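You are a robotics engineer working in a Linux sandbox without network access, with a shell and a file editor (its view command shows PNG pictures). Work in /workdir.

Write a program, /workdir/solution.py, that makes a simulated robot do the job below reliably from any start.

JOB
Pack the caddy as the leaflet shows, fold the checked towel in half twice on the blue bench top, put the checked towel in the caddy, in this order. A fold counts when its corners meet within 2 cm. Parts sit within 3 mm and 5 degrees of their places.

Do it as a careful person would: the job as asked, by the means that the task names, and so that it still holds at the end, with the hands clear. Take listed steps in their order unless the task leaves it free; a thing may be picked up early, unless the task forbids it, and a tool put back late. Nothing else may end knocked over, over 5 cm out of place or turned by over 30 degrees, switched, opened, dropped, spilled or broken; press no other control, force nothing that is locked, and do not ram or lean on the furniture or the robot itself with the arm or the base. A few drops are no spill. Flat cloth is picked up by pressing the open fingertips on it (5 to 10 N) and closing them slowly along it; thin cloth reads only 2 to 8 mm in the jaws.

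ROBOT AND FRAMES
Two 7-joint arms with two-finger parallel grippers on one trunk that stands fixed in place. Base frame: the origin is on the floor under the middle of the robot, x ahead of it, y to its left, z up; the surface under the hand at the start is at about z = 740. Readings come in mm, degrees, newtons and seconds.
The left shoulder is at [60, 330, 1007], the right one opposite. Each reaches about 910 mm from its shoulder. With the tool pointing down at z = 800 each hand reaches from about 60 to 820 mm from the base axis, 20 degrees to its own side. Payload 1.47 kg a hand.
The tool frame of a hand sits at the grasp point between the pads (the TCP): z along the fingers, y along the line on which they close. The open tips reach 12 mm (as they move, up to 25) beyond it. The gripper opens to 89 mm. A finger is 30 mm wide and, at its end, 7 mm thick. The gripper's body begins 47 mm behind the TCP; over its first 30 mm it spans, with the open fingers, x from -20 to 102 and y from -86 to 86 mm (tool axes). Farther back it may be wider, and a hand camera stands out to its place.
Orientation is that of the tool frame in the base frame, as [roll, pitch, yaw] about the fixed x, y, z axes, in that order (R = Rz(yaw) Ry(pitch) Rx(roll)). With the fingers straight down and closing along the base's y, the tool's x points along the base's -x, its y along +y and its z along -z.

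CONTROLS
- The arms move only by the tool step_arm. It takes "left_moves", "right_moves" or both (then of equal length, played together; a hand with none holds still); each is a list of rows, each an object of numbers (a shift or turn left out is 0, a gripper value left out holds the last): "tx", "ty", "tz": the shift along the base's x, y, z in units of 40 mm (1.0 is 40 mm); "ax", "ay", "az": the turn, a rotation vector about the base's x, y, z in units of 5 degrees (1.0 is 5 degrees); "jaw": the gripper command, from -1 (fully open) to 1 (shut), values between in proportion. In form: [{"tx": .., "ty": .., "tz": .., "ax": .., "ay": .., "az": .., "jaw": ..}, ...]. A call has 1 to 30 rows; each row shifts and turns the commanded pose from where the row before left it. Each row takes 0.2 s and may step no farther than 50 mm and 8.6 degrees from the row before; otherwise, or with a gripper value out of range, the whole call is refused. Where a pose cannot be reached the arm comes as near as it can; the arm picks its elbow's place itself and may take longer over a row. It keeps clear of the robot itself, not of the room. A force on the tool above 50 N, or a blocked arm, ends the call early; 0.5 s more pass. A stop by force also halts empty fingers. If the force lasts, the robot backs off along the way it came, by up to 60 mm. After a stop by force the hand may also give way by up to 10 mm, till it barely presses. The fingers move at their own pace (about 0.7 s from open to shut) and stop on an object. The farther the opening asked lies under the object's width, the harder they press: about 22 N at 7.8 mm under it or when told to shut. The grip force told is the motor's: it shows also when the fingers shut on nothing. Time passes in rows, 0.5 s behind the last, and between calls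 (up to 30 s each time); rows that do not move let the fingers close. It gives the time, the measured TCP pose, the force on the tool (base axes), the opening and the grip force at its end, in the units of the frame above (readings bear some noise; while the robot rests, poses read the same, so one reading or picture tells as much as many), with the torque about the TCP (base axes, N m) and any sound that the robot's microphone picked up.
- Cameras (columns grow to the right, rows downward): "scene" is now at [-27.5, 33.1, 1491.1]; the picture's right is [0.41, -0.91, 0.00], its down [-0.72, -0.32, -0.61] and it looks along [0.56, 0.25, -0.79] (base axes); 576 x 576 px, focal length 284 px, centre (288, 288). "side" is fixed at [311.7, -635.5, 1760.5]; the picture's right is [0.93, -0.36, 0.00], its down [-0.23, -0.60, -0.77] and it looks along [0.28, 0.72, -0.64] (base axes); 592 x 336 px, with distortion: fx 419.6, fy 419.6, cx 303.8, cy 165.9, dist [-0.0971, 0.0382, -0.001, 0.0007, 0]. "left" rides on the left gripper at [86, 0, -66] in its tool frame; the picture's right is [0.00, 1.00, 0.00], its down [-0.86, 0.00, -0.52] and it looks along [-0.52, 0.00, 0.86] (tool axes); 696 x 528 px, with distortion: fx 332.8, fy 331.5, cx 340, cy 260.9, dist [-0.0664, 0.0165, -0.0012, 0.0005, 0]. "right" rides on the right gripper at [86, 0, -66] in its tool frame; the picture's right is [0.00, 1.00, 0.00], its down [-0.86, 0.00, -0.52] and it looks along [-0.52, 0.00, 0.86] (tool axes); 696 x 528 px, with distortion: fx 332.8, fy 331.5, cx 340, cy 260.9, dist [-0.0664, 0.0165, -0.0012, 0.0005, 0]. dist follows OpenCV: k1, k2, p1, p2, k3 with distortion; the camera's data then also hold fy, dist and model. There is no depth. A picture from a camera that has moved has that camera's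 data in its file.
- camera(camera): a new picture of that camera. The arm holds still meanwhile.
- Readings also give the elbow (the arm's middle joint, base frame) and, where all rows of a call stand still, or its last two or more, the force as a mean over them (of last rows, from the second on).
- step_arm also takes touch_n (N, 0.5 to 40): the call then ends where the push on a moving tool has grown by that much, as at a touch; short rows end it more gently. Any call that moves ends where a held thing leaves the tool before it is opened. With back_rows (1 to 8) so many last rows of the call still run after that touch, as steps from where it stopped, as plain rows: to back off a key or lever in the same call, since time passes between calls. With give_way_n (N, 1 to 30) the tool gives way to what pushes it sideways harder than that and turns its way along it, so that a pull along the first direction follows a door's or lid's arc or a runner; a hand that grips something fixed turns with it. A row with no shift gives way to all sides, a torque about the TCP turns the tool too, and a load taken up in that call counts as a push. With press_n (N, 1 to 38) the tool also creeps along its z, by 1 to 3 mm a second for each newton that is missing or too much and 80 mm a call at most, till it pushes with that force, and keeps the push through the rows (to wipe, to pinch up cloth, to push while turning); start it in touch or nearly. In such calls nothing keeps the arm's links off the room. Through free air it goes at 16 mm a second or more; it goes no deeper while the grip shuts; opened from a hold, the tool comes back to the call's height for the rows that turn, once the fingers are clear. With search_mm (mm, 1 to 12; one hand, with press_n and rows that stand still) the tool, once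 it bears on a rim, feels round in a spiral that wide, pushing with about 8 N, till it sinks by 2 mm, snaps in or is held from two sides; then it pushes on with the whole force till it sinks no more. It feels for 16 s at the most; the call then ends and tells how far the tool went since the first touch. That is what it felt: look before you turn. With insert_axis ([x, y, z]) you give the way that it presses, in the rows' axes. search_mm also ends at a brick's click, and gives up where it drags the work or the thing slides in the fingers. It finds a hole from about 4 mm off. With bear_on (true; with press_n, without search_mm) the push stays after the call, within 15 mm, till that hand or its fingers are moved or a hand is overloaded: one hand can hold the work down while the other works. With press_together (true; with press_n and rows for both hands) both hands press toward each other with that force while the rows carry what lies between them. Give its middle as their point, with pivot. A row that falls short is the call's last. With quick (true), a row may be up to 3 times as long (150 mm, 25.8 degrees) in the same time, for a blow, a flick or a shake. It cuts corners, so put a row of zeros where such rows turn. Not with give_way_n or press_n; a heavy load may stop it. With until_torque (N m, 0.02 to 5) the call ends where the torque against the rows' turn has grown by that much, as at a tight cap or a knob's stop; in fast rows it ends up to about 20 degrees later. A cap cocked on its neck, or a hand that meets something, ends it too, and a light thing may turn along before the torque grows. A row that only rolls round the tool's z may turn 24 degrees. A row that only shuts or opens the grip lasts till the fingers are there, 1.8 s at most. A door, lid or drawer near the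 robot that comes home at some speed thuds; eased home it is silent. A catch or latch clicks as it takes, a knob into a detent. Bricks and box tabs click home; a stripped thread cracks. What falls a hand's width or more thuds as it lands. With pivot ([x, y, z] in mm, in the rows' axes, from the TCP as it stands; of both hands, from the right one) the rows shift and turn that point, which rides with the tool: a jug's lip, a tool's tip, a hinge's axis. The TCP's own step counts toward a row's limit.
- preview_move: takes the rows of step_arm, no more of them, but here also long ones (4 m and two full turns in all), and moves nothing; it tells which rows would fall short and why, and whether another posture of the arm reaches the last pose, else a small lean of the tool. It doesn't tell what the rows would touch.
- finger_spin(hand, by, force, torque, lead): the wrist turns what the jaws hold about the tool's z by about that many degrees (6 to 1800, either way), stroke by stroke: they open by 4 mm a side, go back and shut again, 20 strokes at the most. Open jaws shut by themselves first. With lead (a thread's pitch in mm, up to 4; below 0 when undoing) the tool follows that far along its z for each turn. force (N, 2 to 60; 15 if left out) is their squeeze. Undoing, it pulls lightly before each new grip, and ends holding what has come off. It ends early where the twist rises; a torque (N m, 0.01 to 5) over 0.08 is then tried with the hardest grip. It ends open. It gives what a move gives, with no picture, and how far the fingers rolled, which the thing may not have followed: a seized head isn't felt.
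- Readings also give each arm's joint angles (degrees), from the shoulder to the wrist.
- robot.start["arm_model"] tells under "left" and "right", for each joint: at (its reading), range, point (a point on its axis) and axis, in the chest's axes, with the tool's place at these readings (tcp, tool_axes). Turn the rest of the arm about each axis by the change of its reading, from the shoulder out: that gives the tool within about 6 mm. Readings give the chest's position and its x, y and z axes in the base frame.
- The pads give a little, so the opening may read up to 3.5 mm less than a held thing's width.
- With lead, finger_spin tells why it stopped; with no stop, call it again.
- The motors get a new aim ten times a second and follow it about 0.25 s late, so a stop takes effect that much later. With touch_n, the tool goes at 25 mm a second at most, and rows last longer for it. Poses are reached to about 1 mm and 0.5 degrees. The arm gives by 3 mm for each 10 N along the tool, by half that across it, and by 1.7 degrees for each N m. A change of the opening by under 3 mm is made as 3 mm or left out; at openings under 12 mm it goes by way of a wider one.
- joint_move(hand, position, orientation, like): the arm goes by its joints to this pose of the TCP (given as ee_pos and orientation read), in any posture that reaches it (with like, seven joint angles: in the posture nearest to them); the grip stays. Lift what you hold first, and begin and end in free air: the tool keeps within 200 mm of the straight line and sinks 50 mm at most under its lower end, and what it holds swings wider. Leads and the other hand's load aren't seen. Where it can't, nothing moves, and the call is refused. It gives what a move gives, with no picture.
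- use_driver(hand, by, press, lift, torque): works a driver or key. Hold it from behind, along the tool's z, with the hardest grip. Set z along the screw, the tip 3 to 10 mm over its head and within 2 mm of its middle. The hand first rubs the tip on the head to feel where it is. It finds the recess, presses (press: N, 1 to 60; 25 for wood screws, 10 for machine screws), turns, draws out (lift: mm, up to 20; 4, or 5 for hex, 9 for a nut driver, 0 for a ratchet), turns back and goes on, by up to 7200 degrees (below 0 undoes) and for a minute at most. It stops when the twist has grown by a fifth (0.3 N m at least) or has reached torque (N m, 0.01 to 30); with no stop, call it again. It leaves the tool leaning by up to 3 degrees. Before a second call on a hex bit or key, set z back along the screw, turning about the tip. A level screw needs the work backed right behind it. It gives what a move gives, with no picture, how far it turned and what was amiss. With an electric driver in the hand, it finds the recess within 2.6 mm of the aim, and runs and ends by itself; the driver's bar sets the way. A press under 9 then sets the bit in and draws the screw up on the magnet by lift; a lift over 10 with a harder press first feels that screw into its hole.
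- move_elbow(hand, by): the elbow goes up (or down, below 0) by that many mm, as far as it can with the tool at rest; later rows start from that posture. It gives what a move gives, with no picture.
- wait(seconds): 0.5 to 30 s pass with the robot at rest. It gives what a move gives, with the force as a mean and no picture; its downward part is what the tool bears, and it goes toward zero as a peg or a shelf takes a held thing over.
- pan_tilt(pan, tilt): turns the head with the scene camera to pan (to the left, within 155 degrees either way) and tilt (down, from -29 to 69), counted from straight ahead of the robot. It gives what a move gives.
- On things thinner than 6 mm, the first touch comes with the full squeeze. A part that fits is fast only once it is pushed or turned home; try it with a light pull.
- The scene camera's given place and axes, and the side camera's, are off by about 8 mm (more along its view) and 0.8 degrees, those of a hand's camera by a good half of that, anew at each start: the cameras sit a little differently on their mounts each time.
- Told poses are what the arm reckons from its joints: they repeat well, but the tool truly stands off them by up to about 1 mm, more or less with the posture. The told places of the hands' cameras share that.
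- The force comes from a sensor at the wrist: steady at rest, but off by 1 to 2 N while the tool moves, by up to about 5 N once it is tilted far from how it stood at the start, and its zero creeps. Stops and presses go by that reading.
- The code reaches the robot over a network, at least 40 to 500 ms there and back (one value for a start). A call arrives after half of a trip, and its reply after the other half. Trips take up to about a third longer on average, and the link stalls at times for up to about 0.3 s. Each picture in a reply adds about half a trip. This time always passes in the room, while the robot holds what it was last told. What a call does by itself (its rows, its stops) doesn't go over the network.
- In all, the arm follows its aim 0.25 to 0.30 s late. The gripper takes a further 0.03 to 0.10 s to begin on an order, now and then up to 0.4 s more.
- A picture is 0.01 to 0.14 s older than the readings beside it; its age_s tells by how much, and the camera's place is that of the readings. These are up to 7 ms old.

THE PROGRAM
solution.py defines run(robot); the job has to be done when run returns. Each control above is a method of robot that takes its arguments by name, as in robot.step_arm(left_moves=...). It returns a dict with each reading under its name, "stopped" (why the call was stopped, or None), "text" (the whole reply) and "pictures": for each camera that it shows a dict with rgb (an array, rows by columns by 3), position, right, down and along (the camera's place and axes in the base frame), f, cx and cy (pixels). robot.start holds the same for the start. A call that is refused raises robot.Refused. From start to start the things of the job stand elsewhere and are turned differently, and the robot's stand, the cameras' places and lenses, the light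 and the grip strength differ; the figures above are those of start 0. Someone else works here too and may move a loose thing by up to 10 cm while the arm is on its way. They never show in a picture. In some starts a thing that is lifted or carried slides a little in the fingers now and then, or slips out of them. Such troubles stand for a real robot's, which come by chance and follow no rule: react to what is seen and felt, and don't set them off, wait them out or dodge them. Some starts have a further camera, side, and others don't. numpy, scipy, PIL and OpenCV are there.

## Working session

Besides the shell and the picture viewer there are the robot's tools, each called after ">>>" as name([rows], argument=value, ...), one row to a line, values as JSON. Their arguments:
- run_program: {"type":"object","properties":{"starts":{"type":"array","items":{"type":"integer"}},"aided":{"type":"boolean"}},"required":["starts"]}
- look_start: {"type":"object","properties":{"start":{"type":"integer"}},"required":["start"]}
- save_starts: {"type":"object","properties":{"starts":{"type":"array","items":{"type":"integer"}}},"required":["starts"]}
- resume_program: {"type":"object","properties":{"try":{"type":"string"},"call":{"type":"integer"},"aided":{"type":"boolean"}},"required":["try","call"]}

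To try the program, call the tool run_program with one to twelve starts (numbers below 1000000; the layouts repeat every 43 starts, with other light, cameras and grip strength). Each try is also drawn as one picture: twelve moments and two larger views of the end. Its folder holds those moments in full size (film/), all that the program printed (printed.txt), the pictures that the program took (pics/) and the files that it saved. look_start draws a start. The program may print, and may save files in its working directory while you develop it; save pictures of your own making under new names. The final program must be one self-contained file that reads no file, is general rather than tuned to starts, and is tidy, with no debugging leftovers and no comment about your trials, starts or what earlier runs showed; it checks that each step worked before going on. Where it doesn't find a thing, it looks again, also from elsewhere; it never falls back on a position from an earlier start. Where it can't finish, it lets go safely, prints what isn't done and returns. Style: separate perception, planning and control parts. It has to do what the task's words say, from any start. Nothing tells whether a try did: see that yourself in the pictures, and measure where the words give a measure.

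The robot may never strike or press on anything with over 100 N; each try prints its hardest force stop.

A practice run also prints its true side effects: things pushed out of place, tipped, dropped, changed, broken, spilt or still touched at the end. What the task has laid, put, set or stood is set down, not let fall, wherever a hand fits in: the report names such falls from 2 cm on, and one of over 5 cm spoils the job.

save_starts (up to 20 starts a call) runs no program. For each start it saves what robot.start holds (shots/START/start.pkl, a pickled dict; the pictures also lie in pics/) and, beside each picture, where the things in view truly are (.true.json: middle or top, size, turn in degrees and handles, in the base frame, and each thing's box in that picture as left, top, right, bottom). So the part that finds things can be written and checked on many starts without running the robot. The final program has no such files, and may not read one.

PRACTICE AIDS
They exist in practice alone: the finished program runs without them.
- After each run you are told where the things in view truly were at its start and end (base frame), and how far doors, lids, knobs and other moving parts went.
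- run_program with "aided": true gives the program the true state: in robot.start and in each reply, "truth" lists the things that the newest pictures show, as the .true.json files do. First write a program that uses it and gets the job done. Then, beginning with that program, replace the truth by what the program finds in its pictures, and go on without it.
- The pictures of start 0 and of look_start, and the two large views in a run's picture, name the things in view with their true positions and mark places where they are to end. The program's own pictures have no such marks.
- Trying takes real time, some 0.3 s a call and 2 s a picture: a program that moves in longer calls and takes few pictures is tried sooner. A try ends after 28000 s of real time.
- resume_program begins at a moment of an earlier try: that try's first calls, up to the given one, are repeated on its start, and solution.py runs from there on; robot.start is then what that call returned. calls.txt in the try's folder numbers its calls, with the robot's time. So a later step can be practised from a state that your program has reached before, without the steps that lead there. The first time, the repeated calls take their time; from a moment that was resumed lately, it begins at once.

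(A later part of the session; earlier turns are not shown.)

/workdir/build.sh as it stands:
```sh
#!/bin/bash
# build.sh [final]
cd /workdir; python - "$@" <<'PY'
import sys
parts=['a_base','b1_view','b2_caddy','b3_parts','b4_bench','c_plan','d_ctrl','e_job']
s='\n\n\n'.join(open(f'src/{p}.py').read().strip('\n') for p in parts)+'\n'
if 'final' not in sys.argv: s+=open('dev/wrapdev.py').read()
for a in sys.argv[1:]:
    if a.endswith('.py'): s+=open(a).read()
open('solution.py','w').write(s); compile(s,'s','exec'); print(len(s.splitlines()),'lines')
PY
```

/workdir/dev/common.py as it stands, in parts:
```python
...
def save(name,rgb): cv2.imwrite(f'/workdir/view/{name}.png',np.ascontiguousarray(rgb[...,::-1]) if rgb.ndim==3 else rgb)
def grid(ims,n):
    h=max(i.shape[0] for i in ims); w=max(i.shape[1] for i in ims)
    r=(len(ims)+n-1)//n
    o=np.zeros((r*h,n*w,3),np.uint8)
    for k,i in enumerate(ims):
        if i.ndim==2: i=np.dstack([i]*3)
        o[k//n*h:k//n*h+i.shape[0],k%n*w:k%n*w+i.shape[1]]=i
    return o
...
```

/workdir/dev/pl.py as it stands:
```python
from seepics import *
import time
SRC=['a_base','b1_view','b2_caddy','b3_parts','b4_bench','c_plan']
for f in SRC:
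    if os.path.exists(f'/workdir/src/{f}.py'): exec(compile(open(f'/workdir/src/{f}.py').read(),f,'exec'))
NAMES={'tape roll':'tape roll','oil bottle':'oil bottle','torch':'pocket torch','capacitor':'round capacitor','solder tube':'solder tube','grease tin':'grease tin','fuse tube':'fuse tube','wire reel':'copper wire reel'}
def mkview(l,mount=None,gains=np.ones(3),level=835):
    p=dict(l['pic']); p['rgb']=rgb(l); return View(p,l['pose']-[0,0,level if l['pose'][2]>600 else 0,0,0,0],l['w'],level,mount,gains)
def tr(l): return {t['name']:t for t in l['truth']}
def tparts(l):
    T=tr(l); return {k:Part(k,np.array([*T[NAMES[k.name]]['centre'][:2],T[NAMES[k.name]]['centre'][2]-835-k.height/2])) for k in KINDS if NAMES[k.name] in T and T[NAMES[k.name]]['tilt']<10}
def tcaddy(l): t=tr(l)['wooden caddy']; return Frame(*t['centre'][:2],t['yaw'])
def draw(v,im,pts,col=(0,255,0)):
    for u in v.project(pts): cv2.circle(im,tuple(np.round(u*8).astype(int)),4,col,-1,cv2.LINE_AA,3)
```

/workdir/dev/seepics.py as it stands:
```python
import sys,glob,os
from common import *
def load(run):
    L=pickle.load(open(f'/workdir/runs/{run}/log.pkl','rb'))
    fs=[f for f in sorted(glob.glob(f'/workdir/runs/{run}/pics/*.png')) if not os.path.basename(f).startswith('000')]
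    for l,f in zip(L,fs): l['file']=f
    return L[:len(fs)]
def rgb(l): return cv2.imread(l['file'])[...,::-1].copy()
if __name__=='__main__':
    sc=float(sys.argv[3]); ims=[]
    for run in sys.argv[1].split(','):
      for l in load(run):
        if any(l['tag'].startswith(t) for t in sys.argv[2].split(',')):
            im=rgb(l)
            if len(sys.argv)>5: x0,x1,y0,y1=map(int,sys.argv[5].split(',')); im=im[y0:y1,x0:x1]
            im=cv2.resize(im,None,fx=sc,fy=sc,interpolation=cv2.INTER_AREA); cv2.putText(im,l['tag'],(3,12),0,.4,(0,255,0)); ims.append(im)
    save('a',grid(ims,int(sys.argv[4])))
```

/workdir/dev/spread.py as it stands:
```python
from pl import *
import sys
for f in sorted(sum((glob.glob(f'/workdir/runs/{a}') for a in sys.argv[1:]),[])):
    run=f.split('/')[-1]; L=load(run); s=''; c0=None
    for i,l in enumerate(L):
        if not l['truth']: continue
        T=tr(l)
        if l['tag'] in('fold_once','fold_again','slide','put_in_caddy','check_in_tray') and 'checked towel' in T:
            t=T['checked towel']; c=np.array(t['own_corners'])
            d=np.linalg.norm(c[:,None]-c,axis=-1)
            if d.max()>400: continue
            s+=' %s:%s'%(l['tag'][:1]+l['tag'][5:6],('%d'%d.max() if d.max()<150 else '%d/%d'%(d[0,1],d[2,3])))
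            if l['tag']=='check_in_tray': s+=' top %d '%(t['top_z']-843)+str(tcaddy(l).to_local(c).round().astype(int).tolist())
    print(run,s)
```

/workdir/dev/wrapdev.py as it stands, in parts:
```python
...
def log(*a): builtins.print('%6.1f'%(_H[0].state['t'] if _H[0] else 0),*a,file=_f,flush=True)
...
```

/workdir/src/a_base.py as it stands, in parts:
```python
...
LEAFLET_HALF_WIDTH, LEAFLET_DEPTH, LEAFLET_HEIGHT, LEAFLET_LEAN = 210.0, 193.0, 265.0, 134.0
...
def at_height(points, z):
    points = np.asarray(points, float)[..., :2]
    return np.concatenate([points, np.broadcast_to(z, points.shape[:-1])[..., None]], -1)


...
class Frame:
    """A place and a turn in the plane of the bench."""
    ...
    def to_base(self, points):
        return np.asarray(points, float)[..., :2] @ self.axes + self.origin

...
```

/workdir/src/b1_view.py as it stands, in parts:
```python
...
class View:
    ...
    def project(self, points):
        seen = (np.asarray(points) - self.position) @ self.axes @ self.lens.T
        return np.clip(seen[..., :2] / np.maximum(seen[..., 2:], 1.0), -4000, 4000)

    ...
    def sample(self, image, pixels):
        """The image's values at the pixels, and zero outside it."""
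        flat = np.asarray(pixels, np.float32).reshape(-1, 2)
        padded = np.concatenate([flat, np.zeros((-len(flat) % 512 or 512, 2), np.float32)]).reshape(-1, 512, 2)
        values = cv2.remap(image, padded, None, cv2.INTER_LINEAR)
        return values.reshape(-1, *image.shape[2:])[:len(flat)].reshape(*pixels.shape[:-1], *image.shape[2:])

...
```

View /workdir/runs/063_start156/film.png

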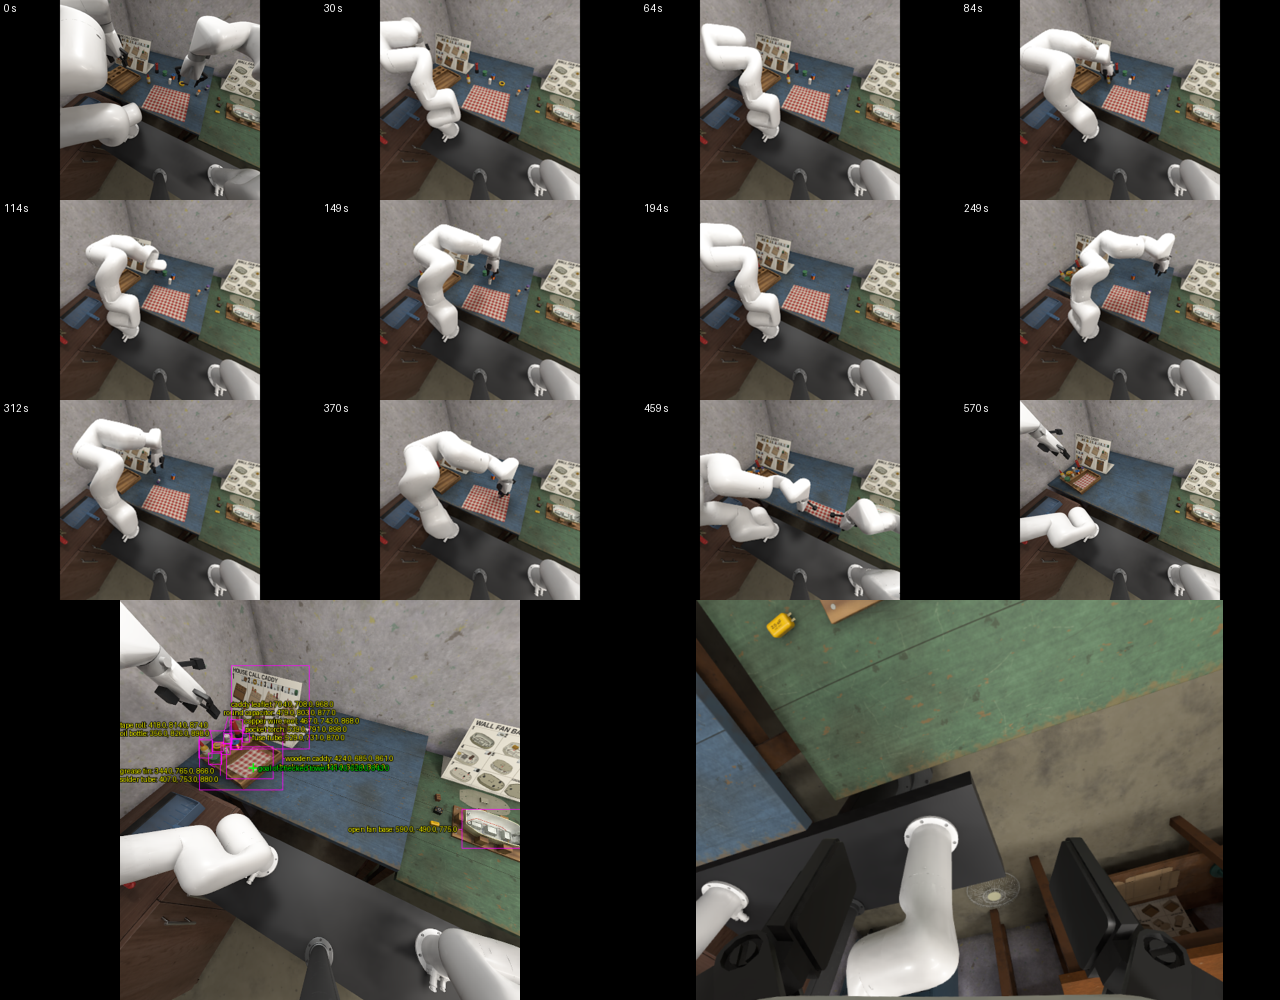

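```bash
cd /workdir/dev; cat leaf.py | head -30; ls ../view; ./py spread.py '062*' '063*' | cut -c1-75 | sed 's/_start/:/' | cut -d'[' -f1
```

```text
from common import *
N=['oil bottle','tape roll','round capacitor','pocket torch','grease tin','solder tube','copper wire reel','fuse tube']
out=[]
for s in range(43):
    L=None
    for k in (s,s+43):
        try: T=truth(k)
        except: continue
        if 'caddy leaflet' in T: L=T['caddy leaflet']
    if not L: continue
    T=truth(s); a=np.radians(L['yaw']); u=np.array([np.cos(a),np.sin(a)]); v=np.array([-u[1],u[0]]); c=np.array(L['centre'][:2])
    def d(p): q=p-c; return np.hypot(max(abs(q@u)-L['size'][0]/2,0),max(abs(q@v)-L['size'][1]/2,0))
    cd=T['wooden caddy']; b=np.radians(cd['yaw']); e=np.array([np.cos(b),np.sin(b)]); f=np.array([-e[1],e[0]])
    seats=[np.array(cd['centre'][:2])+e*x+f*y for x in(-94,94) for y in(65,126)]
    out.append('%d:p%d s%d'%(s,min(d(np.array(T[k]['centre'][:2])) for k in N if k in T),min(map(d,seats))))
print(*out); print(L)
a.png
b.png
scenes.png
062:130  fo:7/2 fa:9 pn:9 s:9 s:9 c_:4 top 13 
062:134  fo:9/2 fa:7 pn:7 s:6 s:6 c_:6 top 14 
062:135  fo:5/4 fa:5 pn:5 s:6 s:6 c_:5 top 14 
062:136  fo:9/2 fa:5 pn:5 s:5 s:8 c_:5 top 14 
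062:137  fo:7/2 fa:4 pn:4 s:4 s:8 c_:7 top 14 
062:138  fo:7/2 fa:5 pn:5 s:5 s:6 c_:6 top 14 
062:139  fo:7/2 fa:6 pn:6 s:6 s:6 c_:5 top 14 
062:140  fo:8/2 fa:5 pn:5 s:5 s:6 c_:5 top 14 
062:141  fo:7/2 fa:6 pn:6 s:6 s:6 c_:5 top 19 
062:142  fo:7/2 fa:7 pn:7 s:7 s:11 c_:9 top 15 
062:143  fo:10/2 fa:8 pn:8 s:9 s:8 c_:6 top 17 
062:144  fo:9/2 fa:5 pn:5 s:5 s:6 c_:4 top 14 
063:145  fo:7/2 fa:6 pn:6 s:6 s:9 c_:8 top 14 
063:146  fo:7/2 fa:5 pn:5 s:5 s:5 c_:5 top 14 
063:147  fo:7/1 fa:5 pn:5 s:5 s:7 c_:5 top 15 
063:148  fo:8/3 fa:6 pn:6 s:6 s:8 c_:8 top 14 
063:149  fo:8/2 fa:5 pn:5 s:6 s:6 c_:5 top 14 
063:150  fo:7/2 fa:5 pn:5 s:5 s:6 c_:5 top 14 
063:151  fo:8/2 fa:5 pn:5 s:5 s:8 c_:8 top 14 
063:152  fo:7/2 fa:5 pn:5 s:5 s:5 c_:6 top 17 
063:153  fo:9/2 fa:6 pn:6 s:6 s:7 c_:5 top 14 
063:154  fo:7/2 fa:5 pn:5 s:7 s:8 c_:7 top 13 
063:155  fo:7/2 fa:5 pn:5 s:5 s:6 c_:5 top 14 
063:156  fo:7/2 fa:6 pn:6 s:5 s:7 c_:9 top 13 
```

```bash
cd /workdir/dev; cat > /tmp/lf.py <<'E'
from pl import *
import re
ims=[]
for run in ('063_start147','063_start152','062_start138','063_start156'):
    txt=open(f'/workdir/runs/{run}/log.txt').read(); L=load(run)
    lf=Frame(*eval(re.findall(r'find_leaflet \([\d.]+ F(\(.*?\))',txt)[-1])); l=L[0]; v=mkview(l,L[-1]['mount'])
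    u,w=np.meshgrid(np.linspace(215,-215,620),np.linspace(1.02,0,430))
    P=at_height(lf.to_base(np.stack([w*LEAFLET_LEAN,u],-1)),w*LEAFLET_HEIGHT)
    ims.append(v.sample(v.rgb,v.project(P)).astype(np.uint8))
save('a',grid(ims,2))
E
./py /tmp/lf.py
```

```text
(no output)
```

View /workdir/view/a.png

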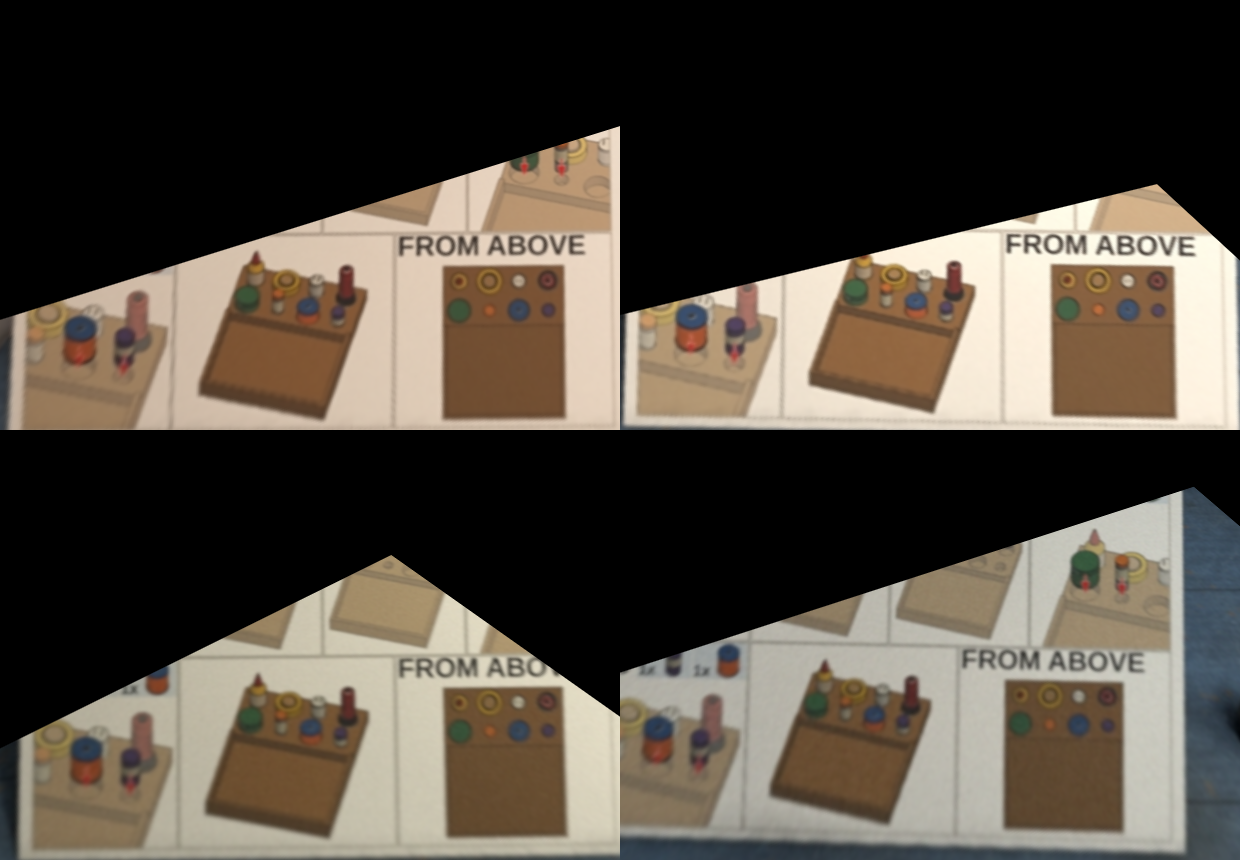

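```bash
cd /workdir; ./build.sh final; awk 'length>126 {print FILENAME":"FNR": "$0}' src/*.py
```

```text
1995 lines
src/a_base.py:233:         return np.concatenate([self.foot + self.axis * height + ring * radius for bottom, top, lower, upper, _ in self.kind.sections
src/b1_view.py:25:         self.lens = np.array([[picture["f"], 0, picture["cx"]], [0, picture.get("fy", picture["f"]), picture["cy"]], [0, 0, 1]])
src/b1_view.py:32:         self.told_axes = Rotation.from_matrix(np.column_stack([picture[axis] for axis in ("right", "down", "along")])).as_matrix()
src/b3_parts.py:25:                 skin.append((radial * radius + UP * height, normal(section, radial) * radius * (top - bottom) / count * 0.6, colour))
src/b3_parts.py:78:     across, along = (np.sqrt(np.abs(value)) for value in (xx * y * y - 2 * xy * x * y + yy * x * x, xx * x * x + 2 * xy * x * y + yy * y * y))
src/b3_parts.py:136:     slides, shifts = (grid.reshape(-1, 1) for grid in np.meshgrid(np.arange(-6, part.kind.height - part.kind.tip_height, 2), (0, -2, 2)))
src/b3_parts.py:167:         votes += np.column_stack([view.sample(likeness, view.project(near_marks)).mean(1), view.sample(free, view.project(marks))])
src/b3_parts.py:181:     return refine_best(sights, part.kind, *turned_about(part.kind, marks, range(0, 360, 30), range(18, 163, 18)), floor, free=True)
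src/b4_bench.py:9:                ("bench", -1, rectangle(near - 70, near - 20, right, 400)), ("cloth", -1, rectangle(near - 70, near - 20, right, 400)),
src/b4_bench.py:49:     outline = max(cv2.findContours((patches == reds.argmax()).astype(np.uint8), cv2.RETR_EXTERNAL, cv2.CHAIN_APPROX_NONE)[0], key=len)
src/c_plan.py:79:             prism(np.maximum(beyond(local, 0, CADDY_HALF), inside), np.where(local[..., 1] < BLOCK_FROM_Y + 2, WALL_Z, BLOCK_Z))
src/c_plan.py:152:     tips = part.ground + kind.tip_height if part.standing else max(floor + 3.5, part.waist[2] - (15 if part.lying else corner + 3))
src/c_plan.py:161:     point, short = (part.waist, 0.87 * kind.grip_radius) if part.lying else (top if part.askew else at_height(part.waist, top[2]), 0)
src/c_plan.py:219:     return rank_poses(others, [holding_pose(part, azimuth, tilt) for azimuth in azimuths_at(part)], approach_opening(part.kind), 90)
src/c_plan.py:269:         return islice((press for press in candidates if reach_to_spare("left", shifted(press, *shift)) > 0 and others.clearance(
src/c_plan.py:279:         if abs(spot[2] - part.ground) > 3 or np.any(spot[:2] < scene.corner + 50) or touching.max() > touching[0] or touching[-1]:
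src/c_plan.py:282:             grasps = [score for tilt in (0, 30) for score, _ in rank_grasps(scene, replace(part, foot=part.foot + shift), tilt)]
src/c_plan.py:291:         poses = [resting_pose(part, grasp, spot, azimuth, lean) for spot in free_spots(scene) for azimuth in azimuths(spot, 20)]
src/c_plan.py:335:              or sorted(plan_transfers(scene, part, spots, (90, -90)), key=lambda plan: not plan_transfers(scene, plan.result, [plan.spot]))
src/c_plan.py:394:         return {hand: [tips_at(place[:2] + side * half * heading(place[2] + 90), z, place[2] - side * 90) for place, z in stations]
src/c_plan.py:417:     return {"approach": [tips_at(start - (0, 56), 60, 0, 60), tips_at(start - (0, 46), 10, 0, 60)], "grasp": [tips_at(start, 0, 0, 60)],
src/c_plan.py:420:             "leave": [tips_at(goal + way * 35, 12, 0, roll_in_reach(goal + way * 35, range(-6, 19, 2))), tips_at(goal + way * 20, 100, 0, 8)]}
src/c_plan.py:441:             return [tips_at(lane.to_base((along, 4 - TOWARD_CORNERS)), FLOOR_Z + z, azimuth, roll) for along, z, roll in stations]
src/c_plan.py:445:         plan = {"hover": path([(-98, hanging + 45, 15)]), "lay": path(curve), "leave": path([(88, 16, 0), (92, 36, 0), (92, 110, 0)])}
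src/c_plan.py:450:             plans.append((min(spare, 30) + 4 * min(room, 12) - 0.1 * abs(azimuth - ahead) - 8 * np.cos(np.radians(way - ahead)), plan))
src/d_ctrl.py:63:                 self.state = self.robot.step_arm(**{f"{hand}_moves": rows[hand][first:first + 30] for hand in rows}, **options)
src/d_ctrl.py:140:         return self.state["chest position"] + chest @ position, Rotation.from_matrix(chest @ axes).as_euler("xyz", degrees=True)
src/e_job.py:29:             hands.move("left", *plan_route(self.scene, "left", hands.pose("left"), goal, points, lowest), slack=slack, **options)
src/e_job.py:90:                                                         (20, 14, 10, 6, 4), np.zeros(6)) for turn in (0, 180)), key=lambda fit: fit[3])
src/e_job.py:133:                 self.find_parts(views, [kind], spots if reach == np.inf else nearby(spots, near, reach), enough=np.inf, least=FAINT)
```

```bash
cd /workdir; cat build.sh; wc -l src/*.py solution.py; cat src/e_job.py
```

```text
#!/bin/bash
# build.sh [final]
cd /workdir; python - "$@" <<'PY'
import sys
parts=['a_base','b1_view','b2_caddy','b3_parts','b4_bench','c_plan','d_ctrl','e_job']
s='\n\n\n'.join(open(f'src/{p}.py').read().strip('\n') for p in parts)+'\n'
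if 'final' not in sys.argv: s+=open('dev/wrapdev.py').read()
for a in sys.argv[1:]:
    if a.endswith('.py'): s+=open(a).read()
open('solution.py','w').write(s); compile(s,'s','exec'); print(len(s.splitlines()),'lines')
PY
   268 src/a_base.py
   153 src/b1_view.py
    76 src/b2_caddy.py
   181 src/b3_parts.py
    88 src/b4_bench.py
   453 src/c_plan.py
   163 src/d_ctrl.py
   605 src/e_job.py
  1995 solution.py
  3982 total
# ======================================================================================
# The job: keeping the scene up to date
# ======================================================================================

LEFT_REST, RIGHT_REST = pose_of(400, 330, 330), pose_of(330, -480, 300, -20)
OVERVIEW = (pose_of(400, 620, 345, 25, 36), pose_of(450, 300, 325, 0, 40), pose_of(430, 20, 325, -15, 36),
            pose_of(350, 170, 300, -10, 15))
OTHER_OVERVIEW = (pose_of(420, 60, 260, -70, 20), pose_of(600, 60, 240, -20, 42), pose_of(600, 300, 330, 10, 42),
                  pose_of(400, 400, 270, 70, 15), pose_of(370, 720, 330, 60, 25))
SURE, LIKELY, FAINT = 0.72, 0.5, 0.36


class Lookout:
    """Carries the left hand's camera round and keeps the scene up to date with what it sees."""

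    def __init__(self, hands):
        self.hands, self.scene = hands, Scene()
        self.mount, self.gains = None, np.ones(3)

    def look(self, hand="left"):
        hands, mount = self.hands, self.mount if hand == "left" else None
        return View(hands.picture(hand), hands.pose(hand), hands.opening(hand), hands.level, mount, self.gains)

    def travel(self, goal, points, lowest, **options):
        """Takes the left hand over everything to goal, by way of its rest if the arm has to unwind."""
        hands = self.hands

        def follow_route(goal, slack):
            hands.move("left", *plan_route(self.scene, "left", hands.pose("left"), goal, points, lowest), slack=slack, **options)

        if hands.winding("left") < WOUND:
            follow_route(goal, np.inf)
            if hands.is_at("left", goal) and hands.winding("left") < STUCK:
                return
        follow_route(LEFT_REST, 9)
        hands.unwind("left")
        follow_route(goal, 1)

    def go(self, goal, opening):
        """Travels with the empty hand."""
        self.travel(goal, hand_points(opening), 125, opening=opening)

    def look_from(self, poses):
        """Pictures from those of the poses that the hand gets to."""
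        views = []
        for pose in poses:
            try:
                self.go(pose, FULL_OPENING)
            except Trouble:
                continue
            views.append(self.look())
        if not views:
            raise Trouble("the camera could not be brought into place")
        return views

    def look_down_on(self, point, turns, distance, tilts=21):
        """Pictures of a point from above, at about these turns from the arm's own direction."""
        return self.look_from(plan_looks(self.scene, point, turns, distance, tilts))

    def survey(self):
        """Finds the things of the job, and the camera's place on the hand."""
        scene, views = self.scene, []
        for poses in (OVERVIEW, OTHER_OVERVIEW, OVERVIEW):
            views += self.look_from(poses)
            self.gains[:] = white_balance(views[1:3] or views)
            try:
                self.calibrate(views)
            except Trouble as trouble:
                print(f"Looking again: {trouble}.")
                views = views if self.mount is None else []
                continue
            scene.corner = find_bench_corner(views)
            if scene.corner is not None:
                break
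        else:
            raise Trouble("the bench and the caddy were not found")
        outline = find_towel(views, WORK_MIDDLE, 420, TOWEL_Z)
        scene.towel = None if outline is None else Cloth.around(outline, 0)
        self.find_parts(views, KINDS, scene.spots(4))

    def calibrate(self, views):
        """Finds the leaflet and the caddy, and then the camera's mount from several sides of the caddy."""
        scene = self.scene
        score, scene.leaflet = find_leaflet(views)
        if score < 0.35:
            raise Trouble("the leaflet was not found")
        _, rough = outline_caddy(views, WORK_MIDDLE + (-100, 330), 300, range(0, 180, 3))
        nearest = min(views, key=lambda view: length(view.position[:2] - rough.origin))
        scene.caddy, _, mount, quality = max((fit_caddy([nearest], Scene(caddy=replace(rough, yaw=rough.yaw + turn)),
                                                        (20, 14, 10, 6, 4), np.zeros(6)) for turn in (0, 180)), key=lambda fit: fit[3])
        if quality < 0.5:
            raise Trouble("the caddy was not found")
        block = at_height(scene.caddy.to_base((0, 90)), BLOCK_Z)
        close = [nearest] + self.look_down_on(block, (95, 0, -95), 230, tilts=(0, 35, 0))
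        for spans in ((20, 14, 10, 6), (6, 4, 3, 2)):
            scene.caddy, rise, mount, quality = fit_caddy(close, scene, spans, mount)
            for view in views + close:
                view.calibrate(mount)
        if quality < 0.6:
            raise Trouble("the pictures of the caddy do not agree")
        self.mount = mount
        if abs(rise) > 4:
            self.hands.level += rise
            raise Trouble("the bench is at another height")

    def find_parts(self, views, kinds, spots, enough=SURE, least=LIKELY):
        """Looks for loose parts at the spots. The plain white one comes last, as labels look like it."""
        scene = self.scene
        for kind in sorted(kinds, key=lambda kind: kind.mark[0] == "white"):
            scene.note(kind)
            sights = sights_of(views, scene.parts)
            rating, part = search_part(sights, kind, spots, 1)
            if rating < enough:
                for stance, doubt in [(0, 0.0)] + [(-1, 0.08)] * kind.stands_on_head:
                    other_rating, other = search_part(sights, kind, spots, stance)
                    if other_rating - doubt > rating:
                        rating, part = other_rating, other
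            if rating > least:
                scene.note(kind, part)

    def search_for(self, kind, near=None):
        """Looks for a part that has gone missing: round a place, then all over the bench, then from elsewhere.
        Tells whether it was found."""
        scene, rounds = self.scene, [(OVERVIEW, np.inf), (OTHER_OVERVIEW, np.inf)]
        if near is not None:
            rounds.insert(0, (plan_looks(scene, at_height(near, 20), (35, -35), 300, (21, 38)), 200))
        for poses, reach in filter(lambda item: item[0], rounds):
            views = self.look_from(poses)
            self.follow_caddy(views)
            self.note_packed(views, [kind])
            if kind not in scene.packed:
                spots = scene.spots(4)
                self.find_parts(views, [kind], spots if reach == np.inf else nearby(spots, near, reach), enough=np.inf, least=FAINT)
            if any(self.study(part, views) for part in scene.parts if part.kind == kind):
                return True
        return False

    def study(self, part, views):
        """Looks closely, and from three sides, at a part that may have come to lean. Tells whether it is there."""
        scene, kind = self.scene, part.kind
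        poses = plan_looks(scene, part.middle, (75, 0, -75), 215, (-5, 48, -5))
        views = self.look_from(poses) + views[:3 - len(poses)] if poses else views
        scene.note(kind)
        if length(part.middle - seated(kind, scene.caddy).middle) < 70:
            self.note_packed(views, [kind])
        packed = kind in scene.packed
        floor = BLOCK_Z if packed or scene.ground_at(part.middle) == BLOCK_Z else -50.0
        sights = sights_of(views, scene.without(kind).parts, part.middle)
        rating, found = refine_part(sights, seated(kind, scene.caddy) if packed else part, floor)
        free_rating, free = search_askew(sights, found, floor)
        if free_rating > max(rating + 0.13, LIKELY + 0.1) and not (packed and free.lean < 15):
            scene.note(kind, replace(free, axis=UP * round(free.axis[2])) if free.standing else free)
        elif rating > LIKELY and not packed:
            scene.note(kind, found)
        return packed or kind in scene.loose

    def follow_caddy(self, views, held=None):
        """Finds the caddy at or near its last place. Tells whether it did."""
        scene = replace(self.scene, loose={**self.scene.loose, **({held.kind: held} if held else {})})
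        fits = [fit_caddy(views, scene, (10, 5, 3, 2))]
        if fits[0][3] < 0.7:
            _, rough = outline_caddy(views, scene.caddy.origin, 200, scene.caddy.yaw + np.arange(-45, 46, 3))
            fits.append(fit_caddy(views, replace(scene, caddy=rough), (16, 10, 5, 3, 2)))
        caddy, _, _, quality = max(fits, key=lambda fit: fit[3])
        moved = length(caddy.origin - scene.caddy.origin) > 8 or abs(caddy.yaw - scene.caddy.yaw) > 3
        found = quality > 0.45 and outline_caddy(views, caddy.origin, 0, [caddy.yaw])[0] > 0.15 if moved else quality > 0.36
        if found:
            self.scene.caddy = caddy
        return found

    def follow_parts(self, views):
        """Looks again for the loose parts that should show in the pictures and do not."""
        scene = self.scene
        for kind, part in list(scene.loose.items()):
            sights = sights_of(views, scene.without(kind).parts, part.middle)
            if share_in_sight(sights, part) > 0.7 and refine_part(sights, part)[0] < 0.4:
                self.find_parts(views, [kind], nearby(scene.spots(4), part.middle, 150), enough=np.inf, least=SURE)

    def note_packed(self, views, kinds):
        """Notes for each of the kinds whether it sits in its seat, rather than over it or elsewhere.
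        An empty hole has its part's outline, but not its colours."""
        scene = self.scene
        for kind in kinds:
            part = seated(kind, scene.caddy)
            sights = sights_of(views, scene.without(kind).parts, part.middle)
            rating, found = refine_part(sights, part, BLOCK_Z)
            perched = refine_part(sights, Part(kind, part.foot + UP * (BLOCK_Z - FLOOR_Z)), BLOCK_Z)[0]
            sits = (rating > max(0.4, perched - 0.03) and length(found.foot - part.foot) < 4.5
                    and share_in_colour(sights, found, BLOCK_Z) > 0.06)
            scene.note(kind, None if sits else scene.loose.get(kind), bool(sits))

    def measure_towel(self, near, yaw, z=4.0):
        """The rectangle round the towel, from pictures that show all of it; looks all over the bench if need be."""
        for _ in range(3):
            ahead = outward("left", near)
            views = self.look_down_on(at_height(near - 30 * heading(0), z), [np.clip(-ahead, -50, 50)], 400)
            outline = find_towel(views, near, 330, z)
            if outline is None:
                outline = find_towel(self.look_from(OVERVIEW), WORK_MIDDLE, 520, z)
                if outline is None:
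                    break
            elif shows_all_round(views, outline, z):
                return Cloth.around(outline, yaw)
            else:
                near = Cloth.around(outline, yaw).frame.origin
                views += self.look_down_on(at_height(near, z), (-60, 60), 400)
                outline = find_towel(views, near, 330, z)
                if shows_all_round(views, outline, z):
                    return Cloth.around(outline, yaw)
            near = Cloth.around(outline, yaw).frame.origin
        raise Trouble("the towel is not to be seen as a whole")


# ======================================================================================
# The job: packing
# ======================================================================================

class Packer:
    """Brings the parts into their seats with the left hand. The held part is as it was with the hand at grasp."""

    def __init__(self, hands, lookout):
        self.hands, self.lookout, self.scene = hands, lookout, lookout.scene
        self.last_seen = {}
        self.part = self.grasp = None

    def pack_all(self):
        """Packs the parts in the leaflet's order, and then checks them all together."""
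        for _ in range(3):
            for kind in KINDS:
                self.pack(kind)
            views = self.lookout.look_down_on(at_height(self.scene.caddy.to_base((0, 95)), BLOCK_Z), (35, -35), 300)
            self.lookout.follow_caddy(views)
            self.lookout.note_packed(views, list(self.scene.packed))
            if len(self.scene.packed) == len(KINDS):
                return

    def pack(self, kind):
        failures = drags = 0
        for _ in range(16):
            if kind in self.scene.packed or failures > 5:
                return
            try:
                if kind in self.scene.loose:
                    self.last_seen[kind] = self.scene.loose[kind].middle
                    plans = plan_packing(self.scene, kind)
                    if not plans:
                        self.scene.note(kind)
                        raise Trouble("there is no way to move it")
                    if isinstance(plans[0], Drag):
                        drags += 1
                        self.drag(plans[(drags - 1) % len(plans)])
                    else:
                        self.transfer(plans[failures // 2 * 3 % len(plans)])
                elif not self.lookout.search_for(kind, self.last_seen.pop(kind, None)):
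                    print(f"The {kind.name} is nowhere to be seen.")
                    return
            except Trouble as trouble:
                print(f"Packing the {kind.name}: {trouble}.")
                failures += 1
                self.hands.put_down("left")

    def transfer(self, plan):
        """Moves a part, unless it turns out to be elsewhere than planned."""
        hands, lookout, kind = self.hands, self.lookout, plan.part.kind
        into_seat = length(plan.spot - seated(kind, self.scene.caddy).foot) < 1
        part = self.approach(plan.part, plan.grasp, approach_opening(kind))
        if part is None:
            return
        self.take(part, holding_pose(part, *plan.grasp[3:5]))
        try:
            self.lift()
            if not into_seat:
                self.set_down(resting_pose(self.part, self.grasp, plan.spot, plan.azimuth, plan.lean))
            elif not self.seat(plan.azimuth):
                self.set_down(plan_setting_aside(self.scene, self.part, self.grasp))
                raise Trouble("it did not go into its seat")
        finally:
            part = self.part.carried(self.grasp, hands.pose("left"))
            self.last_seen[kind] = part.middle
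        hands.grip(["left"], [max(release_opening(kind), hands.opening("left") + 7)] * 3)
< truncated lines 303-327 >
... z=headroom(part)), opening)
        views = [lookout.look()]
        scene.note(kind, part)
        before = dict(scene.loose)
        lookout.follow_parts(views)
        rating, found = refine_part(sights_of(views, scene.without(kind).parts, part.middle), scene.loose.get(kind, part))
        self.last_seen[kind] = part.middle
        if rating < 0.4:
            scene.note(kind)
            return None
        scene.note(kind, found)
        unchanged = all(length(other.foot - before[other.kind].foot) < 9 for other in scene.loose.values())
        return found if unchanged and abs(found.lean - part.lean) < 1 else None

    def take(self, part, grasp):
        """Goes down round the part and grasps it, which centres it between the pads."""
        hands, kind = self.hands, part.kind
        self.scene.note(kind)
        hands.move("left", shifted(grasp, z=headroom(part) - 8), step=15)
        if hands.feel("left", grasp, 6) and hands.pose("left")[2] > grasp[2] + 4:
            raise Trouble("the fingers met something on their way down")
        hands.shut(["left"], approach_opening(kind) - 5, 2 * kind.grip_radius - 5, 5)
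        if not self.has_in_hand(kind) or hands.opening("left") > 2 * kind.grip_radius + (12 if part.askew else 4):
            raise Trouble("the fingers did not close on it")
        self.grasp = hands.pose("left")
        closing = axes_of(self.grasp)[:, 1]
        self.part = Part(kind, part.foot + closing * ((self.grasp[:3] - part.foot) @ closing),
                         unit(part.axis - closing * (part.axis @ closing)))

    def has_in_hand(self, kind):
        return self.hands.holds("left") and self.hands.opening("left") > 2 * kind.grip_radius - 7

    def check_grip(self):
        if not self.has_in_hand(self.part.kind):
            raise Trouble("it slipped out")

    def look_at_part(self):
        """Checks that the part is still held, and notes where it sits in the fingers. Gives the picture."""
        self.check_grip()
        view = self.lookout.look()
        self.part, self.grasp = find_held_part(view, self.part.carried(self.grasp, view.pose)), view.pose
        return view

    def lift(self):
        """Raises the held part so far that it cannot reach down to where it stood, however it slides."""
        hands = self.hands
        before = min(hands.force("left")[2], 0)
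        hands.move("left", shifted(hands.pose("left"), z=headroom(self.part) - 16), step=30, settle=2)
        if hands.force("left")[2] < before - 4.5:
            raise Trouble("something heavy hangs on it")
        self.look_at_part()

    def carry(self, goal):
        """Takes the held part to the pose goal, low but with room for it to slide down in the fingers."""
        hands, part = self.hands, self.part
        body = np.concatenate([part.points, part.points - UP * 12])
        points = np.concatenate([hand_points(hands.opening("left")), (body - self.grasp[:3]) @ axes_of(self.grasp)])
        self.lookout.travel(goal, points, 18, step=30)

    def seat(self, azimuth):
        """Brings the held part over its seat and pushes it home. Tells whether it went in."""
        hands, scene, kind = self.hands, self.scene, self.part.kind
        depth, radii = BLOCK_Z - FLOOR_Z, [6, 9]

        def seated_pose(azimuth):
            return resting_pose(self.part, self.grasp, seated(kind, scene.caddy).foot, azimuth)

        for _ in range(5):
            expected = scene.caddy.to_base(kind.seat)
            for height in (35, 125):
                self.carry(shifted(seated_pose(azimuth), z=depth + height))
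                if self.lookout.follow_caddy([self.look_at_part()], self.part):
                    break
            else:
                return False
            if length(scene.caddy.to_base(kind.seat) - expected) > 12:
                ranked = rank_poses(scene, map(seated_pose, azimuths(expected)), release_opening(kind), 110)
                azimuth = ranked[0][1][3] if ranked else azimuth
                continue
            home, radius = seated_pose(azimuth), radii.pop(0)
            hands.move("left", shifted(home, z=depth + 25), step=15)
            hands.feel("left", shifted(home, z=-8), 3, step=3)
            if 2 < hands.pose("left")[2] - home[2] < depth - 4:
                hands.feel("left", shifted(home, z=-8), 7, step=3)
            if hands.pose("left")[2] > home[2] + 9:
                hands.push_home("left", radius)
            self.check_grip()
            if hands.pose("left")[2] < home[2] + 9:
                return True
            self.lift()
            if not radii:
                break
        return False

    def set_down(self, pose):
        """Brings the held part over a resting pose and lowers it till it rests."""
        self.carry(shifted(pose, z=25))
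        self.hands.feel("left", shifted(pose, z=-10), 3, step=3)


# ======================================================================================
# The job: the towel
# ======================================================================================

class Folder:
    """Folds the towel with both hands and lays it in the tray."""

    def __init__(self, hands, lookout):
        self.hands, self.lookout, self.scene = hands, lookout, lookout.scene
        self.towel = self.scene.towel
        self.flat_size = None

    def measure(self, near, yaw, z=4.0):
        self.towel = self.lookout.measure_towel(np.asarray(near)[:2], yaw, z)
        return self.towel

    def rest_right_hand(self):
        pose = self.hands.pose("right")
        self.hands.move("right", pose_of(pose[0], pose[1] - 60, max(pose[2], 200), pose[3]), RIGHT_REST, opening=FULL_OPENING)
        if self.hands.winding("right") > WOUND:
            self.hands.unwind("right")

    def fold_once(self):
        hands, scene = self.hands, self.scene
        self.flat_size = self.measure(self.towel.frame.origin if self.towel else WORK_MIDDLE, 0, TOWEL_Z).size
        for attempt in range(5):
            flat = self.towel
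            plan = plan_first_fold(flat, scene.corner)
            if self.pinch(plan, 7 + attempt):
                break
            print("The towel was not pinched evenly with both hands; trying again.")
            hands.play(hands.rows({hand: [shifted(path[0], z=18)] for hand, path in plan["touch"].items()}, 10, 8))
            hands.grip(SIDE, [0, 0, *range(12, 53, 5)], press_n=4)
            hands.move_both({hand: path[:1] for hand, path in plan["approach"].items()})
            self.rest_right_hand()
            self.smooth(flat)
        else:
            raise Trouble("the towel could not be pinched")
        hands.move_both(plan["lift"], step=22, settle=3)
        hands.move_both(plan["lay"], step=15)
        hands.grip(SIDE, [15, 30])
        hands.move_both(plan["leave"], step=15)
        self.rest_right_hand()
        strip = self.measure(scene.corner + (175, self.flat_size[1] / 2 - OVERHANG), 0)
        self.check_fold(strip.size, self.flat_size / (2, 1), (12, 20))

    def pinch(self, plan, tolerance):
        """Pinches the middle line with both hands and raises it a little. Tells whether both hold it, with
        equal halves on both sides."""
        hands = self.hands

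        def both_hold():
            return all(1.2 < hands.opening(hand) < 9 for hand in SIDE)

        self.lookout.go(shifted(plan["approach"]["left"][0], z=60), 52)
        hands.move("right", shifted(plan["approach"]["right"][0], y=-60, z=100), opening=52)
        hands.move_both(plan["approach"])
        for hand in SIDE:
            hands.feel(hand, plan["touch"][hand][0], 3, step=2.5)
        hands.grip(SIDE, [52, 52, 52, *range(47, 13, -5), 0, 0, 0, 0], press_n=7)
        return (both_hold() and not hands.play(hands.rows(plan["peel"], 10, 8)) and both_hold()
                and all(abs(pinch_offset(self.lookout.look(hand))) < tolerance for hand in SIDE))

    def smooth(self, flat):
        """Draws the corners that a pinch has pulled in back out to where they were, which opens any pleat."""
        outwards = rectangle(-1, 1, 0, 0) @ flat.frame.axes
        self.measure(flat.frame.origin, 0, TOWEL_Z)
        for _ in range(3):
            corners = self.towel.corners
            missing = np.sum((flat.corners - corners) * outwards, 1)
            if max(missing[:2].sum(), missing[2:].sum()) < 12:
                return
            for corner, outward_way, distance in zip(corners, outwards, missing):
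                if distance > 6:
                    point = corner + 34 * unit(flat.frame.origin - corner)
                    self.push(point, flat.frame.yaw, 16, outward_way * min(distance + 3, 60), 0)
            self.measure(flat.frame.origin, 0, TOWEL_Z)

    @staticmethod
    def check_fold(size, expected, allowed):
        if np.any(size - expected > allowed) or np.any(size - expected < -20):
            raise Trouble(f"the folded towel measures {size.round()} mm instead of {expected.round()}")

    def fold_again(self):
        hands, corner = self.hands, self.scene.corner
        for _ in range(4):
            strip = self.towel
            error = strip.frame.y - strip.size[1] / 2 - (corner[1] - OVERHANG)
            if abs(error) > 8 or abs(strip.frame.yaw) > 4:
                self.slide(strip.frame.origin - (0, error), 0)
                continue
            plan = plan_second_fold(strip, corner)
            self.lookout.go(pose_of(330, corner[1] + 520, 260, -60), FULL_OPENING)
            hands.move("right", shifted(plan["approach"][0], z=80), *plan["approach"], opening=55)
            hands.move("right", *plan["grasp"], step=10)
            hands.shut(["right"], 47, 10, 8)
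            if 1.2 < hands.opening("right") < 14:
                break
            print("The strip's end was not grasped; trying again.")
            hands.grip(["right"], [25, 40, 55])
            hands.move("right", *plan["approach"][::-1], step=15)
            self.rest_right_hand()
            self.measure(strip.frame.origin, 0)
        else:
            raise Trouble("the strip's end could not be grasped")
        hands.move("right", *plan["fold"], step=25)
        hands.grip(["right"], [15, 30])
        hands.move("right", *plan["leave"], step=15)
        self.rest_right_hand()
        packet = self.measure(strip.frame.to_base((0, strip.size[1] / 4)), 90)
        self.check_fold(packet.size, self.flat_size[::-1] / 2, (12, 20))

    def push(self, point, azimuth, opening, shift, turn):
        """Presses on the towel at a point with the left fingertips, and shifts and turns them."""
        hands = self.hands
        self.lookout.go(tips_at(point, 17, azimuth), opening)
        hands.feel("left", tips_at(point, -14, azimuth), 2, step=2.5)
        hands.slide("left", pose_of(*shift, 0, turn), 5)
        hands.move("left", shifted(hands.pose("left"), z=50))

    def slide(self, place, yaw):
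        """Slides the folded towel to a place and a yaw."""
        frame = self.towel.frame
        turn = float(np.clip(wrap(yaw - frame.yaw), -110, 110))
        azimuth = -60 - turn / 2
        self.push(frame.origin, azimuth + (frame.yaw - azimuth + 90) % 180 - 90, 80, place - frame.origin, turn)
        self.measure(place, frame.yaw + turn)

    def bring_to_edge(self):
        """Slides the folded towel till its loose end hangs over the bench's near edge."""
        corner = self.scene.corner
        for _ in range(5):
            frame, size = self.towel.frame, self.towel.size
            place = np.array([corner[0] - OVERHANG + size[0] / 2, max(60, corner[1] + 105)])
            turn = abs(wrap(180 - frame.yaw))
            if turn < 3 and abs(frame.x - place[0]) < 4 and abs(frame.y - place[1]) < 40:
                return
            self.slide(place + (60 * (turn > 20), 0), 180)
        raise Trouble("the towel could not be slid to the bench's edge")

    def put_in_caddy(self):
        hands, scene, lookout = self.hands, self.scene, self.lookout
        if not lookout.follow_caddy(lookout.look_down_on(at_height(scene.caddy.origin, BLOCK_Z), [0], 330)):
            lookout.follow_caddy(lookout.look_from(OVERVIEW))
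        hanging = self.towel.size[0] - OVERHANG + 2
        laying = plan_packet_laying(scene, hanging)
        for _ in range(3):
            self.bring_to_edge()
            plan = plan_packet_grasp(self.towel, scene.corner)
            lookout.go(plan["approach"][0], 55)
            hands.move("left", *plan["approach"][1:])
            hands.move("left", *plan["grasp"], step=10)
            hands.shut(["left"], 47, 10, 8)
            if 3 < hands.opening("left") < 16:
                break
            print("The folded towel was not grasped; trying again.")
            hands.grip(["left"], [25, 40, 55])
            hands.move("left", *plan["approach"][::-1], step=15)
            self.measure(self.towel.frame.origin, 180)
        else:
            raise Trouble("the folded towel could not be grasped")
        hands.move("left", *plan["lift"], step=20)
        towel = box_points((TOWARD_CORNERS - 90, -20, TIP_LENGTH), (TOWARD_CORNERS + 72, 20, TIP_LENGTH + hanging + 10), 20)
        points = np.concatenate([hand_points(5), towel])
        upright = laying["hover"][0] * (1, 1, 1, 1, 1, 0) + pose_of(0, 0, 12)
        hands.move("left", *plan_route(scene, "left", hands.pose("left"), upright, points, 50), step=30)
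        hands.move("left", *laying["hover"], settle=4)
        hands.move("left", *laying["lay"], step=18)
        hands.grip(["left"], [15, 30])
        hands.move("left", *laying["leave"], step=12)
        self.check_in_tray()

    def check_in_tray(self):
        caddy = self.scene.caddy
        packet = self.measure(caddy.to_base(TRAY_MIDDLE), caddy.yaw, FLOOR_Z + 5)
        if np.any(np.abs(caddy.to_local(packet.corners) - TRAY_MIDDLE) > np.add(TRAY_HALF, 6)):
            raise Trouble("the towel is not wholly in the tray")
        self.check_fold(packet.size, self.flat_size[::-1] / 2, (20, 22))


def run(robot):
    hands = Hands(robot)
    lookout = Lookout(hands)
    to_do = ["the first fold", "the second fold", "putting the towel in the caddy"]
    try:
        start = {hand: hands.pose(hand) for hand in SIDE}
        hands.move_both({hand: [pose_of(*pose[:2], max(pose[2], 310), *pose[3:])] for hand, pose in start.items()})
        hands.move("right", pose_of(*RIGHT_REST[:3], start["right"][3]), RIGHT_REST)
        lookout.survey()
        Packer(hands, lookout).pack_all()
        folder = Folder(hands, lookout)
        lookout.scene.towel = None
        for step in (folder.fold_once, folder.fold_again, folder.put_in_caddy):
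            step()
            to_do.pop(0)
    except Trouble as trouble:
        print(f"Giving up: {trouble}.")
        for hand in SIDE:
            hands.put_down(hand)
    to_do[:0] = [f"packing the {kind.name}" for kind in KINDS if kind not in lookout.scene.packed]
    print("Not done: " + ", ".join(to_do) + "." if to_do else "The job is done.")
```

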